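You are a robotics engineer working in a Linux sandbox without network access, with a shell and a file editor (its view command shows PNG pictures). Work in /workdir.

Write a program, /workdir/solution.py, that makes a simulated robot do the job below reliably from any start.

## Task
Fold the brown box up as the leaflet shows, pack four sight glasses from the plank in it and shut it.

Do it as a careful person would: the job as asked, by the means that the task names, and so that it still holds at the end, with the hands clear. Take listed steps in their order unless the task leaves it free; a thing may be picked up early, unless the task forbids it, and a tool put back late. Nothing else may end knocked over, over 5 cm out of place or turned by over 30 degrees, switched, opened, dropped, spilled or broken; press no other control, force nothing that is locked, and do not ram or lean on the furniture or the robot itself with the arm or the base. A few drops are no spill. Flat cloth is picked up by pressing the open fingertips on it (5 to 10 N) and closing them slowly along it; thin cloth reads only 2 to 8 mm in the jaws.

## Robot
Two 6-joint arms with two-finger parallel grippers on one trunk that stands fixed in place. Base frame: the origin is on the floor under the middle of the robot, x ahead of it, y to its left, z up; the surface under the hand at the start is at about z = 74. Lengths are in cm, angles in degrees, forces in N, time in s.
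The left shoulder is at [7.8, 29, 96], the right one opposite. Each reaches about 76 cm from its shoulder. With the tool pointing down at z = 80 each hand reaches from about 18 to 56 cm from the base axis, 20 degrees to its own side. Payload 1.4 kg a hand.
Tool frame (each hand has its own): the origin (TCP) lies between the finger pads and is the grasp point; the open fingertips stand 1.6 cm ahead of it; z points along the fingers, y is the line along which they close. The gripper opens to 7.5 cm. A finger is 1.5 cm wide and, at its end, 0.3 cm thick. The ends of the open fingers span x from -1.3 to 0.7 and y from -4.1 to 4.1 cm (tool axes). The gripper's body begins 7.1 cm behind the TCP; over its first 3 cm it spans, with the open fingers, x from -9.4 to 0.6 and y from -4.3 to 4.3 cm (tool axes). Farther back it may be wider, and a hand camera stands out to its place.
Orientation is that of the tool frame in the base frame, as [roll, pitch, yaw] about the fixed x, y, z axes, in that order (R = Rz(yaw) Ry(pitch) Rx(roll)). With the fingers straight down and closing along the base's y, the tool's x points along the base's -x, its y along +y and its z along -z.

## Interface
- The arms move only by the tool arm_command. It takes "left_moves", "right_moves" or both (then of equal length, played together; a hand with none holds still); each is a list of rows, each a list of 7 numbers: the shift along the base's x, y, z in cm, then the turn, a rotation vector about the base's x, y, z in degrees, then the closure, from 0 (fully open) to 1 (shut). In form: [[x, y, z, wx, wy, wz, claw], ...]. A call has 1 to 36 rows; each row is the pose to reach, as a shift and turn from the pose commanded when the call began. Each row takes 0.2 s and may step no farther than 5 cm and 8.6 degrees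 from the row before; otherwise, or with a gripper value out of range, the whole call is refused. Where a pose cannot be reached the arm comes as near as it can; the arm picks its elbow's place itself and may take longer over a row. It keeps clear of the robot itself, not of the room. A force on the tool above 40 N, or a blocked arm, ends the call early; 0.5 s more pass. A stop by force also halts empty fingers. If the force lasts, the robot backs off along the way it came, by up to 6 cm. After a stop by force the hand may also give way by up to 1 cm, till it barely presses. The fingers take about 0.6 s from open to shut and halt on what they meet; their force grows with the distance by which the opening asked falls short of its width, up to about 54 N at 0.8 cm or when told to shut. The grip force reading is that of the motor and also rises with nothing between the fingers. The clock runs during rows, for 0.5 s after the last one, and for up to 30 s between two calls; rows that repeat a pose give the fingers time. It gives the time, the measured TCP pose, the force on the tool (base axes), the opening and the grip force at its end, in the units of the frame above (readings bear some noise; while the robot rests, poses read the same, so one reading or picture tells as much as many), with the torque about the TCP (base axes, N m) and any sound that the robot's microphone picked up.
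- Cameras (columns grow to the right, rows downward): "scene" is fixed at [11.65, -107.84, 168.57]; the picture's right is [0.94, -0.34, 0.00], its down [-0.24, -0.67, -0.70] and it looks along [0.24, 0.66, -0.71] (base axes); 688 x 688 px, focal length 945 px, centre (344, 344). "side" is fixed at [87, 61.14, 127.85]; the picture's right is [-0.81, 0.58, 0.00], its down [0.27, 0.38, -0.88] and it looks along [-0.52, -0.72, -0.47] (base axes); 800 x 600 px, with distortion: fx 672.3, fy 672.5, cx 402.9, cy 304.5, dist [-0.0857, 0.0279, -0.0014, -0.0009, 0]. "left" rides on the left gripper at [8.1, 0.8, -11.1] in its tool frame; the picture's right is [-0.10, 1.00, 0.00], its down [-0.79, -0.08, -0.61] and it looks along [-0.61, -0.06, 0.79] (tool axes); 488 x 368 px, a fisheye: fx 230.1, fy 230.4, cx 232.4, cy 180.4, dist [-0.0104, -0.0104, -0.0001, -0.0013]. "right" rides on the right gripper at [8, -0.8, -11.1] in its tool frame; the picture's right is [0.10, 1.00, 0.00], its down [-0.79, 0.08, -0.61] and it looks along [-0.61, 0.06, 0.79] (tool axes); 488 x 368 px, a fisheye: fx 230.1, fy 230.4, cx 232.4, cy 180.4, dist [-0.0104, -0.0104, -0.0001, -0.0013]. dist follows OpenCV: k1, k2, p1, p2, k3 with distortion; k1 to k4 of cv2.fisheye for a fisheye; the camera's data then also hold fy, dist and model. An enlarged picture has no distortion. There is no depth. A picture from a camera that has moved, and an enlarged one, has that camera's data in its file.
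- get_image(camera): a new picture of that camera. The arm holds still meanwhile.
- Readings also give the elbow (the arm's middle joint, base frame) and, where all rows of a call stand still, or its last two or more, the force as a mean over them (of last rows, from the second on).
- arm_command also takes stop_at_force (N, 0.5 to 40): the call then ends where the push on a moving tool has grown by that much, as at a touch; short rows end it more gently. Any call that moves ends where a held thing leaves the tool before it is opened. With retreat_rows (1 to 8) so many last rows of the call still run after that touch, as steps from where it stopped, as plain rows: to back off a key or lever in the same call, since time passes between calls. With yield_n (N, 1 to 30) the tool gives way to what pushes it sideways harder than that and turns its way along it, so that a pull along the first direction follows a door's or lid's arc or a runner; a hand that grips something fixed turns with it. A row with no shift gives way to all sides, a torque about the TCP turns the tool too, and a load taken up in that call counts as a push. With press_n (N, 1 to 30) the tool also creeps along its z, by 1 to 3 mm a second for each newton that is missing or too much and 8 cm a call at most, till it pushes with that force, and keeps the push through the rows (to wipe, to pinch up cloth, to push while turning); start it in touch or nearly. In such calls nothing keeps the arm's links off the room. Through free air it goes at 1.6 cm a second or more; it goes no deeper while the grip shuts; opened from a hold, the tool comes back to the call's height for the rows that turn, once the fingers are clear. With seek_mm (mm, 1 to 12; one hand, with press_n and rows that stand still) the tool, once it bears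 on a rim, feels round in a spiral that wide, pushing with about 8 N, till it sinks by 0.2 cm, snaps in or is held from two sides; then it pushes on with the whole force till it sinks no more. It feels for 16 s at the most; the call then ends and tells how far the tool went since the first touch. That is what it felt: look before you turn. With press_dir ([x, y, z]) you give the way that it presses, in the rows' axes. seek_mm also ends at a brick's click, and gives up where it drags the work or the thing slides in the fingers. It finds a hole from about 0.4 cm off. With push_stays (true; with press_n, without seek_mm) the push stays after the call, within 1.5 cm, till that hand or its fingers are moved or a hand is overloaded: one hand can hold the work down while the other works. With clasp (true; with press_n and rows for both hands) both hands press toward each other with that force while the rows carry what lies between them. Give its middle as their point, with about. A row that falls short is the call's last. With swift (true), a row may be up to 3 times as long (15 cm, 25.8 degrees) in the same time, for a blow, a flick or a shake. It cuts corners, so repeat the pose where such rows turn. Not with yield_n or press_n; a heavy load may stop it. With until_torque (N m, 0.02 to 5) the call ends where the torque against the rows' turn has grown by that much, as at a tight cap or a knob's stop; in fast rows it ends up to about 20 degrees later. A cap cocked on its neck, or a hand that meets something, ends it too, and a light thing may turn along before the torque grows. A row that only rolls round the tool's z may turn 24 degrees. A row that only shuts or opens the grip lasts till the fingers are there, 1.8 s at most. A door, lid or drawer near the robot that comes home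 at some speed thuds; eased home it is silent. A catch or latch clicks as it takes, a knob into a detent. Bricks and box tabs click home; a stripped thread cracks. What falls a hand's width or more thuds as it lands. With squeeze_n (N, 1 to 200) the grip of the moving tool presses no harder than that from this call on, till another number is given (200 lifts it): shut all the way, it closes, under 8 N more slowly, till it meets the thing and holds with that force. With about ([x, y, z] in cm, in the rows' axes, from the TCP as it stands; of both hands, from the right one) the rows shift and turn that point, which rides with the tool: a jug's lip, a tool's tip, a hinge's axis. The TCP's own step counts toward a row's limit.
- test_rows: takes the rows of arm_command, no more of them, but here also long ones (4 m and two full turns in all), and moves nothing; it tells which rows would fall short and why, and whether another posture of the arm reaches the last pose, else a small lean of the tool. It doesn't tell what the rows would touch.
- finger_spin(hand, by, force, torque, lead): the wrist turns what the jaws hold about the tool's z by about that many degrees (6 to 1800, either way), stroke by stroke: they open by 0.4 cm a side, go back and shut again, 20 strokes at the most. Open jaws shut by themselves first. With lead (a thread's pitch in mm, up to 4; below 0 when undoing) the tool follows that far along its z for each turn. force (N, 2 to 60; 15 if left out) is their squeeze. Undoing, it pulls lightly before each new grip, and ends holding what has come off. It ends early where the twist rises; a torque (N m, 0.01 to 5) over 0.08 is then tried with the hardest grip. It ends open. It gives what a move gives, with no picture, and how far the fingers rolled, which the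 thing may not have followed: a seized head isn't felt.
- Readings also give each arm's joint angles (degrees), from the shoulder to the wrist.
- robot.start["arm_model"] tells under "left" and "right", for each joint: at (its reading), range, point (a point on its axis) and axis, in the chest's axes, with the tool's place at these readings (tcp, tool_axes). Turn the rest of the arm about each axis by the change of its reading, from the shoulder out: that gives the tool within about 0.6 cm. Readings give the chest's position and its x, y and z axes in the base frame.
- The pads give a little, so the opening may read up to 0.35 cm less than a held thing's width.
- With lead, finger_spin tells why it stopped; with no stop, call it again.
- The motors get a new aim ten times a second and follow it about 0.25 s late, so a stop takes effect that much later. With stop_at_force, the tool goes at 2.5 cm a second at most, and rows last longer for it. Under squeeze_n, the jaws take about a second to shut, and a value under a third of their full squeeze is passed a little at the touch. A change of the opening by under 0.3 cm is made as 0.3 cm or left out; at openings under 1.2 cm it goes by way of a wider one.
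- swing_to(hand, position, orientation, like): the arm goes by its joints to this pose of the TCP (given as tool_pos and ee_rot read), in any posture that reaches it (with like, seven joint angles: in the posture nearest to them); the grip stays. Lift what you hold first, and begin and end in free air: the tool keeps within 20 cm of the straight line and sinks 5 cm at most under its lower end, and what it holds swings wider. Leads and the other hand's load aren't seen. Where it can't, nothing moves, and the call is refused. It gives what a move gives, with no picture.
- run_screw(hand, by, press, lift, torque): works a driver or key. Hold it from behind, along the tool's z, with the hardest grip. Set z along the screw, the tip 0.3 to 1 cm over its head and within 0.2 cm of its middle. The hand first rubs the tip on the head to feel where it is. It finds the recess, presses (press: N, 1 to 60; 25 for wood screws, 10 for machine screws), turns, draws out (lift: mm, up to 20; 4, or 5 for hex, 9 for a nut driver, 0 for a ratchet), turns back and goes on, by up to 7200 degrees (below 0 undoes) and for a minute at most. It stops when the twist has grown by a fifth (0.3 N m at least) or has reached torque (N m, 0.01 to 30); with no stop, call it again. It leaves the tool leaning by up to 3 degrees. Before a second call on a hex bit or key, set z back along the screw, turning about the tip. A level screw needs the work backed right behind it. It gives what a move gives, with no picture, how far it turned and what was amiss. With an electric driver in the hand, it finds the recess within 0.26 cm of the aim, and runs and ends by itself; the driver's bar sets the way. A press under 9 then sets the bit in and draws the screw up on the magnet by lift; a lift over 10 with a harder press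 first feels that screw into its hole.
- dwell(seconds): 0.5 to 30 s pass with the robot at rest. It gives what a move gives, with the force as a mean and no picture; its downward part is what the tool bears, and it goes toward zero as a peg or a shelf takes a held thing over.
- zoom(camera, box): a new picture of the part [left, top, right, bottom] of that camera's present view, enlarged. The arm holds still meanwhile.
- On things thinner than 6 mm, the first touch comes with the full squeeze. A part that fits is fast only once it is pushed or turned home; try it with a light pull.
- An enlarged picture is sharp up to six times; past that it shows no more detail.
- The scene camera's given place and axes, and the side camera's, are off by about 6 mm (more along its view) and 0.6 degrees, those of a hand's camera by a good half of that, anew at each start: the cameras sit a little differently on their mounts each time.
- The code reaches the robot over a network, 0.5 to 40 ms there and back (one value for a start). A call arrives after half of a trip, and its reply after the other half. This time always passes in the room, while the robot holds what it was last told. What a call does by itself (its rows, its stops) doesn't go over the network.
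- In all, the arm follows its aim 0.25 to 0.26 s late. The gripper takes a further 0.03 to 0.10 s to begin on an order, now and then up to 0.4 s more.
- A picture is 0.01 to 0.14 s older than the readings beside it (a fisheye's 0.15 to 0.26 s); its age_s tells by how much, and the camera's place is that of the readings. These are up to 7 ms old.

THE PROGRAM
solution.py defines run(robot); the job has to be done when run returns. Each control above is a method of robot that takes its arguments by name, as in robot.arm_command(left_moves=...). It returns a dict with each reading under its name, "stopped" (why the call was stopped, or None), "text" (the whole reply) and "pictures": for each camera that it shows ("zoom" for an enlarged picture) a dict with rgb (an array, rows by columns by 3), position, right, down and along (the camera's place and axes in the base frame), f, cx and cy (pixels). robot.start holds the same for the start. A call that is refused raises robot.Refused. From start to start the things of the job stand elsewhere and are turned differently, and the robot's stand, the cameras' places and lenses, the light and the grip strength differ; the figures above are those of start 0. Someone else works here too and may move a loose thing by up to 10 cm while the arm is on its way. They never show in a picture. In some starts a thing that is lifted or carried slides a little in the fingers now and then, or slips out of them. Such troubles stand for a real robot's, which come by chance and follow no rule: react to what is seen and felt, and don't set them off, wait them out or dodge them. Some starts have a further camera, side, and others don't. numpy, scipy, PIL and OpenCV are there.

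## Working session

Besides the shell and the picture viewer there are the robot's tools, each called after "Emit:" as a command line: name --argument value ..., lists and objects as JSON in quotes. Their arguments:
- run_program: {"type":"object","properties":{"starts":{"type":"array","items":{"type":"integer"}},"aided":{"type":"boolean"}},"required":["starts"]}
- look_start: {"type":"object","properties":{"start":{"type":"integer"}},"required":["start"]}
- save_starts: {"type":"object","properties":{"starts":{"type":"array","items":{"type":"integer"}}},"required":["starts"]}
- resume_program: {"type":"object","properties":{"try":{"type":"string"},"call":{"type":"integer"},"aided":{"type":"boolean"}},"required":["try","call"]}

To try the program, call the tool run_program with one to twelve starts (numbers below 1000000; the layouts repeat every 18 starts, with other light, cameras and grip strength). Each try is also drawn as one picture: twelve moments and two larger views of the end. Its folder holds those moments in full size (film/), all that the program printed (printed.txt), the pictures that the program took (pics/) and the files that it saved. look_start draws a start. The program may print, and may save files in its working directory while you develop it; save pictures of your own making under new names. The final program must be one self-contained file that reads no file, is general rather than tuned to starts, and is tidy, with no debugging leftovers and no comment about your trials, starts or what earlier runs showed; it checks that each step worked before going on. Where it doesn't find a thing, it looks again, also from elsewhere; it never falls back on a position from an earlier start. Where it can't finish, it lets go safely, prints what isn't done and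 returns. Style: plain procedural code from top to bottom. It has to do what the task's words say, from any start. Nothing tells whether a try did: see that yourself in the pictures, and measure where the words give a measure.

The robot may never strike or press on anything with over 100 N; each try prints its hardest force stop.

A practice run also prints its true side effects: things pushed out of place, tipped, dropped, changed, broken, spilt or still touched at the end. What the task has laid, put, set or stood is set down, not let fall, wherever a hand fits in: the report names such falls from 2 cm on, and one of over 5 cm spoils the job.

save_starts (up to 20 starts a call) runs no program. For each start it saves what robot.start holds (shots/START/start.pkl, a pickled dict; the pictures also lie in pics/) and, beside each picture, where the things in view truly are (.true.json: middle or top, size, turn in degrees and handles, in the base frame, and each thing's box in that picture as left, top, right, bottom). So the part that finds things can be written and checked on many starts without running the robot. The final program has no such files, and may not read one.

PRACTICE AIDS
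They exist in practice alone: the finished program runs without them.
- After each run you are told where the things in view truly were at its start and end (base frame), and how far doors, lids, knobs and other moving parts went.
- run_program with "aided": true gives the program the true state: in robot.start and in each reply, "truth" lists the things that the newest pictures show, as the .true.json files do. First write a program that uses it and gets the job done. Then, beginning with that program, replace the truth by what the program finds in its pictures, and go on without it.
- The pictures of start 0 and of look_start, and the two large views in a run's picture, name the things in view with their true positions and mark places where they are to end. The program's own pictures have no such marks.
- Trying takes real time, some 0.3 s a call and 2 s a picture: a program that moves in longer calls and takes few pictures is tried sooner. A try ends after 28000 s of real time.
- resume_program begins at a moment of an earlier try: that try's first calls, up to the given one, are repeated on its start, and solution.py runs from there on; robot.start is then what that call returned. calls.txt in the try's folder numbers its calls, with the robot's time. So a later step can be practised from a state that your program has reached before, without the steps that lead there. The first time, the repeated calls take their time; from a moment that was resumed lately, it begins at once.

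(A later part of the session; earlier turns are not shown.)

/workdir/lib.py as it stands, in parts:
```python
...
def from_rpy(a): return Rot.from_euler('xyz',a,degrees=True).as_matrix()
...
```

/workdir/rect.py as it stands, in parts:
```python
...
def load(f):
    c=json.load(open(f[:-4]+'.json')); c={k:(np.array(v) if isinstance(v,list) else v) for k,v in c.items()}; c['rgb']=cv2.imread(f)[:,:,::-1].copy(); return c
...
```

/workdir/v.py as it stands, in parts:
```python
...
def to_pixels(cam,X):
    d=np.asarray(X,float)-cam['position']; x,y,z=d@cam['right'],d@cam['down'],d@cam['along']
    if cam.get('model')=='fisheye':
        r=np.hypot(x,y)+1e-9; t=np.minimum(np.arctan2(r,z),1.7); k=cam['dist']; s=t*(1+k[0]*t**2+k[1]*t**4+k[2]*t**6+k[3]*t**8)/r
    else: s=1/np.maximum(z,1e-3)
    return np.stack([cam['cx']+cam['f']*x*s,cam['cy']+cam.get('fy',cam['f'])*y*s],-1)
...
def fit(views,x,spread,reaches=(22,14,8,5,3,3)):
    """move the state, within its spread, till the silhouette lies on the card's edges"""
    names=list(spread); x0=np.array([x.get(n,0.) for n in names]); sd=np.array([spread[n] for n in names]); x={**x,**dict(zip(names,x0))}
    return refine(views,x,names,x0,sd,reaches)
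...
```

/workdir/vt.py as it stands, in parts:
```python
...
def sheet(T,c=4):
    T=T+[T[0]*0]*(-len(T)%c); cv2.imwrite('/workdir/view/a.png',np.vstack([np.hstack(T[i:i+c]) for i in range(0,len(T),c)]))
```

Emit:
run_program --starts '[3,8,14,15]' --aided true

```text
start 3: the program ran to its end; ended at 117 s after 74 calls; force stops 0; side effects: none; picture: runs/077_start3/film.png
truly, at the start (base frame, cm): brown box middle [39.5, -18.9, 74.1], turned 171.0 degrees; sight glass middle [50.7, 9.3, 75.8], turned 118.0 degrees; brown box inside top [39.5, -19.0, 74.3], turned 171.0 degrees; sight glass middle [34.7, 9.8, 75.8], turned 38.0 degrees; sight glass middle [26.7, 10.0, 75.8], turned -2.0 degrees; sight glass middle [42.7, 9.6, 75.8], turned 78.0 degrees; plank middle [38.7, 9.7, 74.4], turned -92.0 degrees; brown box right front ear middle [31.2, -6.3, 74.1], turned to -0.0 degrees (shut 90.0, open 0.0); brown box right side middle [29.4, -17.2, 74.1], turned to 0.0 degrees (shut 90.0, open 0.0); brown box front wall middle [41.3, -8.2, 74.1], turned to -0.0 degrees (shut 90.0, open 0.0); brown box wall top middle [41.7, -5.7, 74.1], turned to -0.0 degrees (shut 90.0, open 0.0); brown box inner wall middle [42.1, -3.3, 74.1], turned to 0.0 degrees (shut 90.0, open 0.0); duster middle [59.8, 21.9, 76.0], its own corners [[48.0, 22.4, 74.1], [60.1, 27.8, 74.1], [71.0, 13.9, 76.5], [67.8, 23.3, 75.8]], 21% lying open; brown box right back ear middle [27.6, -27.8, 74.1], turned to 0.0 degrees (shut 90.0, open 0.0); brown box back wall middle [37.8, -29.5, 74.1], turned to -0.0 degrees (shut 90.0, open 0.0); brown box left front ear middle [51.5, -9.7, 74.1], turned to -0.0 degrees (shut 90.0, open 0.0)
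truly, at the end (base frame, cm): brown box middle [39.5, -18.9, 74.1], turned 171.0 degrees; sight glass middle [50.7, 9.3, 75.8], turned 118.0 degrees; brown box inside top [39.5, -19.0, 74.3], turned 171.0 degrees; sight glass middle [34.7, 9.8, 75.8], turned 38.0 degrees; sight glass middle [26.7, 10.0, 75.8], turned -2.0 degrees; sight glass middle [42.7, 9.6, 75.8], turned 78.0 degrees; brown box right front ear middle [31.2, -6.3, 74.1], turned to -0.0 degrees (shut 90.0, open 0.0); brown box front wall middle [41.3, -8.2, 74.1], turned to -0.0 degrees (shut 90.0, open 0.0); brown box wall top middle [41.7, -5.7, 74.1], turned to -0.0 degrees (shut 90.0, open 0.0); brown box inner wall middle [42.1, -3.3, 74.1], turned to 0.0 degrees (shut 90.0, open 0.0); brown box right side middle [29.4, -17.2, 74.1], turned to 0.0 degrees (shut 90.0, open 0.0); brown box lid flap middle [34.5, -49.4, 74.1], turned to 0.0 degrees (shut 90.0, open 0.0); brown box left front ear middle [51.5, -9.7, 74.1], turned to -0.0 degrees (shut 90.0, open 0.0); plank middle [38.7, 9.7, 74.4], turned -92.0 degrees; brown box left side middle [49.7, -20.5, 74.1], turned to 0.0 degrees (shut 90.0, open 0.0); brown box right back ear middle [27.6, -27.8, 74.1], turned to 0.0 degrees (shut 90.0, open 0.0)
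truly, parts that move: brown box right front ear turns from 90 (shut) to 0 (open) degrees: -0 at the start, -0 to -0 on the way, -0 at the end; brown box right side turns from 90 (shut) to 0 (open) degrees: 0 at the start, 0 to 0 on the way, 0 at the end; brown box front wall turns from 90 (shut) to 0 (open) degrees: -0 at the start, -0 to -0 on the way, -0 at the end; brown box wall top turns from 90 (shut) to 0 (open) degrees: -0 at the start, -0 to -0 on the way, -0 at the end; brown box inner wall turns from 90 (shut) to 0 (open) degrees: 0 at the start, 0 to 0 on the way, 0 at the end; brown box right back ear turns from 90 (shut) to 0 (open) degrees: 0 at the start, 0 to 0 on the way, 0 at the end; brown box back wall turns from 90 (shut) to 0 (open) degrees: -0 at the start, -0 to -0 on the way, -0 at the end; brown box left front ear turns from 90 (shut) to 0 (open) degrees: -0 at the start, -0 to -0 on the way, -0 at the end

start 8: the program ran to its end; ended at 128 s after 74 calls; force stops 0; side effects: none; picture: runs/077_start8/film.png
truly, at the start (base frame, cm): brown box middle [37.8, -13.1, 74.1], turned 167.0 degrees; sight glass middle [49.0, 15.3, 75.8], turned 76.0 degrees; brown box inside top [37.8, -13.3, 74.3], turned 167.0 degrees; sight glass middle [41.0, 15.8, 75.8], turned 36.0 degrees; sight glass middle [33.0, 16.3, 75.8], turned -4.0 degrees; sight glass middle [57.0, 14.8, 75.8], turned 116.0 degrees; brown box right side middle [27.8, -10.7, 74.1], turned to 0.0 degrees (shut 90.0, open 0.0); brown box right front ear middle [30.4, 0.0, 74.1], turned to -0.0 degrees (shut 90.0, open 0.0); plank middle [45.0, 15.5, 74.4], turned -94.0 degrees; brown box front wall middle [40.3, -2.6, 74.1], turned to -0.0 degrees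 (shut 90.0, open 0.0); brown box wall top middle [40.9, -0.2, 74.1], turned to -0.0 degrees (shut 90.0, open 0.0); brown box right back ear middle [25.3, -21.2, 74.1], turned to 0.0 degrees (shut 90.0, open 0.0); brown box inner wall middle [41.5, 2.2, 74.1], turned to 0.0 degrees (shut 90.0, open 0.0); brown box back wall middle [35.3, -23.7, 74.1], turned to -0.0 degrees (shut 90.0, open 0.0); brown box left side middle [47.9, -15.5, 74.1], turned to 0.0 degrees (shut 90.0, open 0.0); brown box left front ear middle [50.4, -4.8, 74.1], turned to -0.0 degrees (shut 90.0, open 0.0)
truly, at the end (base frame, cm): brown box middle [37.8, -13.1, 74.1], turned 167.0 degrees; sight glass middle [49.0, 15.3, 75.8], turned 76.0 degrees; brown box inside top [37.8, -13.3, 74.3], turned 167.0 degrees; sight glass middle [41.0, 15.8, 75.8], turned 36.0 degrees; sight glass middle [33.0, 16.3, 75.8], turned -4.0 degrees; sight glass middle [57.0, 14.8, 75.8], turned 116.0 degrees; brown box front wall middle [40.3, -2.6, 74.1], turned to -0.0 degrees (shut 90.0, open 0.0); brown box wall top middle [40.9, -0.2, 74.1], turned to -0.0 degrees (shut 90.0, open 0.0); brown box right front ear middle [30.4, 0.0, 74.1], turned to -0.0 degrees (shut 90.0, open 0.0); brown box inner wall middle [41.5, 2.2, 74.1], turned to 0.0 degrees (shut 90.0, open 0.0); brown box right side middle [27.8, -10.7, 74.1], turned to 0.0 degrees (shut 90.0, open 0.0); brown box left front ear middle [50.4, -4.8, 74.1], turned to -0.0 degrees (shut 90.0, open 0.0); brown box left side middle [47.9, -15.5, 74.1], turned to 0.0 degrees (shut 90.0, open 0.0); brown box back wall middle [35.3, -23.7, 74.1], turned to -0.0 degrees (shut 90.0, open 0.0); brown box right back ear middle [25.3, -21.2, 74.1], turned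 to 0.0 degrees (shut 90.0, open 0.0); brown box lid flap middle [30.6, -43.3, 74.1], turned to 0.0 degrees (shut 90.0, open 0.0)
truly, parts that move: brown box right side turns from 90 (shut) to 0 (open) degrees: 0 at the start, 0 to 0 on the way, 0 at the end; brown box right front ear turns from 90 (shut) to 0 (open) degrees: -0 at the start, -0 to -0 on the way, -0 at the end; brown box front wall turns from 90 (shut) to 0 (open) degrees: -0 at the start, -0 to -0 on the way, -0 at the end; brown box wall top turns from 90 (shut) to 0 (open) degrees: -0 at the start, -0 to -0 on the way, -0 at the end; brown box right back ear turns from 90 (shut) to 0 (open) degrees: 0 at the start, 0 to 0 on the way, 0 at the end; brown box inner wall turns from 90 (shut) to 0 (open) degrees: 0 at the start, 0 to 0 on the way, 0 at the end; brown box back wall turns from 90 (shut) to 0 (open) degrees: -0 at the start, -0 to -0 on the way, -0 at the end; brown box left side turns from 90 (shut) to 0 (open) degrees: 0 at the start, 0 to 0 on the way, 0 at the end

start 14: the program ran to its end; ended at 125 s after 74 calls; force stops 0; side effects: none; picture: runs/077_start14/film.png
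truly, at the start (base frame, cm): brown box middle [40.3, -11.6, 74.1], turned 175.0 degrees; sight glass middle [45.5, 14.7, 75.8], turned 121.0 degrees; brown box inside top [40.3, -11.8, 74.3], turned 175.0 degrees; sight glass middle [21.5, 14.1, 75.8], turned 1.0 degrees; sight glass middle [29.5, 14.3, 75.8], turned 41.0 degrees; sight glass middle [37.5, 14.5, 75.8], turned 81.0 degrees; plank middle [33.5, 14.4, 74.4], turned -89.0 degrees; brown box inner wall middle [41.7, 4.1, 74.1], turned to 0.0 degrees (shut 90.0, open 0.0); brown box right side middle [30.0, -10.7, 74.1], turned to 0.0 degrees (shut 90.0, open 0.0); brown box right front ear middle [31.1, 0.3, 74.1], turned to -0.0 degrees (shut 90.0, open 0.0); brown box wall top middle [41.5, 1.6, 74.1], turned to -0.0 degrees (shut 90.0, open 0.0); brown box front wall middle [41.3, -0.8, 74.1], turned to -0.0 degrees (shut 90.0, open 0.0); duster middle [54.8, 26.9, 76.0], its own corners [[43.0, 27.4, 74.1], [55.1, 32.8, 74.1], [66.0, 18.9, 76.5], [62.8, 28.3, 75.8]], 21% lying open; brown box right back ear middle [29.1, -21.4, 74.1], turned to 0.0 degrees (shut 90.0, open 0.0); brown box left front ear middle [51.6, -1.6, 74.1], turned to -0.0 degrees (shut 90.0, open 0.0); brown box back wall middle [39.3, -22.4, 74.1], turned to -0.0 degrees (shut 90.0, open 0.0)
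truly, at the end (base frame, cm): brown box middle [40.3, -11.6, 74.1], turned 175.0 degrees; sight glass middle [45.5, 14.7, 75.8], turned 121.0 degrees; brown box inside top [40.3, -11.8, 74.3], turned 175.0 degrees; sight glass middle [21.5, 14.1, 75.8], turned 1.0 degrees; sight glass middle [29.5, 14.3, 75.8], turned 41.0 degrees; sight glass middle [37.5, 14.5, 75.8], turned 81.0 degrees; brown box right side middle [30.0, -10.7, 74.1], turned to 0.0 degrees (shut 90.0, open 0.0); brown box right front ear middle [31.1, 0.3, 74.1], turned to -0.0 degrees (shut 90.0, open 0.0); brown box front wall middle [41.3, -0.8, 74.1], turned to -0.0 degrees (shut 90.0, open 0.0); brown box wall top middle [41.5, 1.6, 74.1], turned to -0.0 degrees (shut 90.0, open 0.0); brown box inner wall middle [41.7, 4.1, 74.1], turned to 0.0 degrees (shut 90.0, open 0.0); brown box right back ear middle [29.1, -21.4, 74.1], turned to 0.0 degrees (shut 90.0, open 0.0); brown box back wall middle [39.3, -22.4, 74.1], turned to -0.0 degrees (shut 90.0, open 0.0); brown box left side middle [50.6, -12.6, 74.1], turned to 0.0 degrees (shut 90.0, open 0.0); brown box left front ear middle [51.6, -1.6, 74.1], turned to -0.0 degrees (shut 90.0, open 0.0); brown box lid flap middle [37.5, -42.5, 74.1], turned to 0.0 degrees (shut 90.0, open 0.0)
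truly, parts that move: brown box inner wall turns from 90 (shut) to 0 (open) degrees: 0 at the start, 0 to 0 on the way, 0 at the end; brown box right side turns from 90 (shut) to 0 (open) degrees: 0 at the start, 0 to 0 on the way, 0 at the end; brown box right front ear turns from 90 (shut) to 0 (open) degrees: -0 at the start, -0 to -0 on the way, -0 at the end; brown box wall top turns from 90 (shut) to 0 (open) degrees: -0 at the start, -0 to -0 on the way, -0 at the end; brown box front wall turns from 90 (shut) to 0 (open) degrees: -0 at the start, -0 to -0 on the way, -0 at the end; brown box right back ear turns from 90 (shut) to 0 (open) degrees: 0 at the start, 0 to 0 on the way, 0 at the end; brown box left front ear turns from 90 (shut) to 0 (open) degrees: -0 at the start, -0 to -0 on the way, -0 at the end; brown box back wall turns from 90 (shut) to 0 (open) degrees: -0 at the start, -0 to -0 on the way, -0 at the end

start 15: the program ran to its end; ended at 107 s after 74 calls; force stops 0; side effects: none; picture: runs/077_start15/film.png
truly, at the start (base frame, cm): brown box middle [43.7, -16.9, 74.1], turned -174.0 degrees; sight glass middle [48.5, 8.7, 75.8], turned 80.0 degrees; brown box inside top [43.7, -17.1, 74.3], turned -174.0 degrees; sight glass middle [32.5, 8.7, 75.8], turned 0.0 degrees; sight glass middle [56.5, 8.7, 75.8], turned 120.0 degrees; sight glass middle [40.5, 8.7, 75.8], turned 40.0 degrees; plank middle [44.5, 8.7, 74.4], turned -90.0 degrees; brown box right side middle [33.4, -18.0, 74.1], turned to 0.0 degrees (shut 90.0, open 0.0); brown box right front ear middle [32.3, -7.0, 74.1], turned to -0.0 degrees (shut 90.0, open 0.0); brown box inner wall middle [42.1, -1.3, 74.1], turned to 0.0 degrees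 (shut 90.0, open 0.0); brown box wall top middle [42.3, -3.7, 74.1], turned to -0.0 degrees (shut 90.0, open 0.0); brown box front wall middle [42.6, -6.2, 74.1], turned to -0.0 degrees (shut 90.0, open 0.0); brown box right back ear middle [34.5, -28.7, 74.1], turned to 0.0 degrees (shut 90.0, open 0.0); brown box back wall middle [44.8, -27.7, 74.1], turned to -0.0 degrees (shut 90.0, open 0.0); brown box left front ear middle [52.8, -4.9, 74.1], turned to -0.0 degrees (shut 90.0, open 0.0); duster middle [64.8, 21.9, 76.0], its own corners [[53.0, 22.4, 74.1], [65.1, 27.8, 74.1], [76.0, 13.9, 76.5], [72.8, 23.3, 75.8]], 21% lying open
truly, at the end (base frame, cm): brown box middle [43.7, -16.9, 74.1], turned -174.0 degrees; sight glass middle [48.5, 8.7, 75.8], turned 80.0 degrees; brown box inside top [43.7, -17.1, 74.3], turned -174.0 degrees; sight glass middle [32.5, 8.7, 75.8], turned 0.0 degrees; sight glass middle [56.5, 8.7, 75.8], turned 120.0 degrees; sight glass middle [40.5, 8.7, 75.8], turned 40.0 degrees; brown box front wall middle [42.6, -6.2, 74.1], turned to -0.0 degrees (shut 90.0, open 0.0); brown box wall top middle [42.3, -3.7, 74.1], turned to -0.0 degrees (shut 90.0, open 0.0); brown box right front ear middle [32.3, -7.0, 74.1], turned to -0.0 degrees (shut 90.0, open 0.0); brown box inner wall middle [42.1, -1.3, 74.1], turned to 0.0 degrees (shut 90.0, open 0.0); brown box right side middle [33.4, -18.0, 74.1], turned to 0.0 degrees (shut 90.0, open 0.0); brown box left front ear middle [52.8, -4.9, 74.1], turned to -0.0 degrees (shut 90.0, open 0.0); plank middle [44.5, 8.7, 74.4], turned -90.0 degrees; brown box left side middle [53.9, -15.9, 74.1], turned to 0.0 degrees (shut 90.0, open 0.0); brown box right lid wing middle [36.5,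 -39.2, 74.1], turned to 0.0 degrees (shut 90.0, open 0.0); brown box back wall middle [44.8, -27.7, 74.1], turned to -0.0 degrees (shut 90.0, open 0.0)
truly, parts that move: brown box right side turns from 90 (shut) to 0 (open) degrees: 0 at the start, 0 to 0 on the way, 0 at the end; brown box right front ear turns from 90 (shut) to 0 (open) degrees: -0 at the start, -0 to -0 on the way, -0 at the end; brown box inner wall turns from 90 (shut) to 0 (open) degrees: 0 at the start, 0 to 0 on the way, 0 at the end; brown box wall top turns from 90 (shut) to 0 (open) degrees: -0 at the start, -0 to -0 on the way, -0 at the end; brown box front wall turns from 90 (shut) to 0 (open) degrees: -0 at the start, -0 to -0 on the way, -0 at the end; brown box right back ear turns from 90 (shut) to 0 (open) degrees: 0 at the start, 0 to 0 on the way, 0 at the end; brown box back wall turns from 90 (shut) to 0 (open) degrees: -0 at the start, -0 to -0 on the way, -0 at the end; brown box left front ear turns from 90 (shut) to 0 (open) degrees: -0 at the start, -0 to -0 on the way, -0 at the end
```

```bash
cd /workdir; ls runs/*/cal.pkl
```

```text
runs/077_start14/cal.pkl
runs/077_start15/cal.pkl
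runs/077_start3/cal.pkl
runs/077_start8/cal.pkl
```

```bash
cd /workdir
cat > t.py <<'E'
exec(open('vt.py').read())
T=[]
for n,ks in ((3,(0,5,20)),(8,(2,9,25)),(14,(4,12,30))):
    D=pickle.load(open(f'runs/077_start{n}/cal.pkl','rb'))
    for k in ks:
        rgb=D[k]['pic']['rgb']; f=cv2.GaussianBlur(rgb.astype(np.float32),(0,0),.7); R,G,B=f[...,0],f[...,1],f[...,2]
        a=(R-G)/(R+G+12); b=(G-B)/(G+B+12); 
        im=rgb[:,:,::-1].copy(); h=D[k]['h']; Rm=from_rpy(D[k]['r'][h+'_ee_rot']); tip=np.array(D[k]['r'][h+'_tool_pos'])+1.6*Rm[:,2]
        for s in (-1,1):
            for p in [(.7,3.75,0),(.7,4.05,0),(-.8,3.75,0),(-.8,4.05,0),(.7,3.75,-8.7),(.7,6.7,-7.2),(-7.5,3.75,-7.2),(-7.5,6.,-7.2),(.7,4.3,-8.7)]:
                q=to_pixels(D[k]['pic'],tip+Rm@(np.array(p)*[1,s,1])); cv2.circle(im,tuple(np.round(q).astype(int)),2,(0,0,255),-1)
        if k==ks[0] or k==ks[2]: T+=[im,cv2.applyColorMap(np.clip((np.minimum(a*1.3,b)+.15)*650,0,255).astype(np.uint8),cv2.COLORMAP_TURBO)]
sheet([cv2.resize(t,None,fx=.8,fy=.8,interpolation=cv2.INTER_AREA) for t in T],4)
E
python3 t.py
```

```text
(no output)
```

View /workdir/view/a.png

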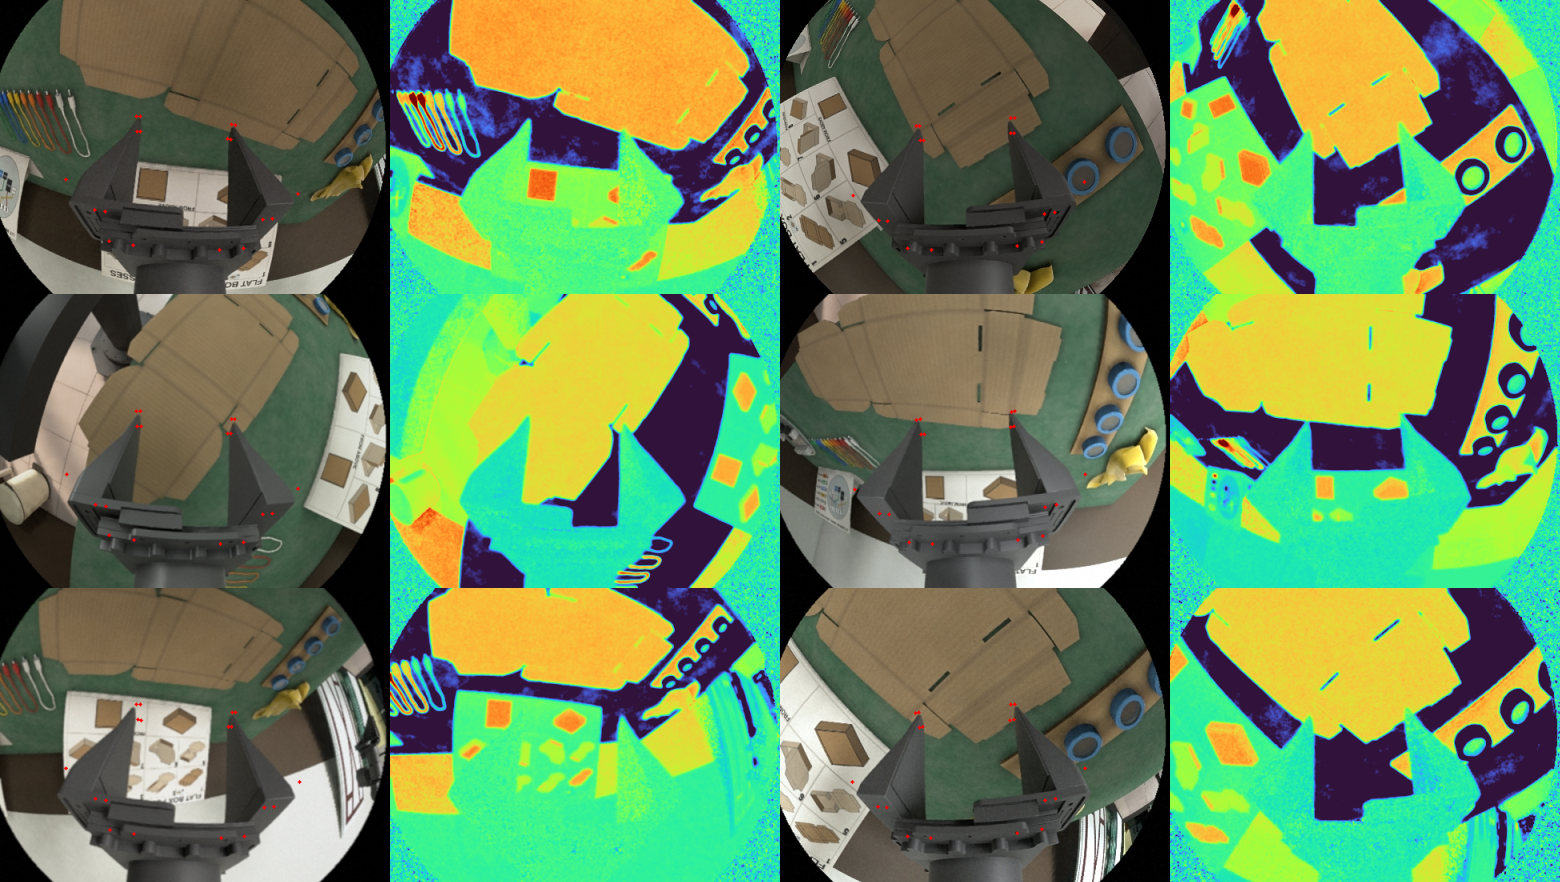

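```bash
cd /workdir && ls
```

```text
cal.pkl
crop.py
dry.py
e1.py
e2.py
e_compass.py
e_first.py
e_stroke.py
e_sweep.py
f1.py
f2.py
f3.py
f4.py
f5.py
fitcoll.py
fitflex.py
fitk.py
flex.pkl
kin.py
lg.py
lib.py
lib_old.py
log.pkl
log2.pkl
mk.sh
mont.py
pics
rect.py
runs
s1.py
s2.py
s3.py
shots
solution.py
start0
t.py
v.py
view
vt.py
```

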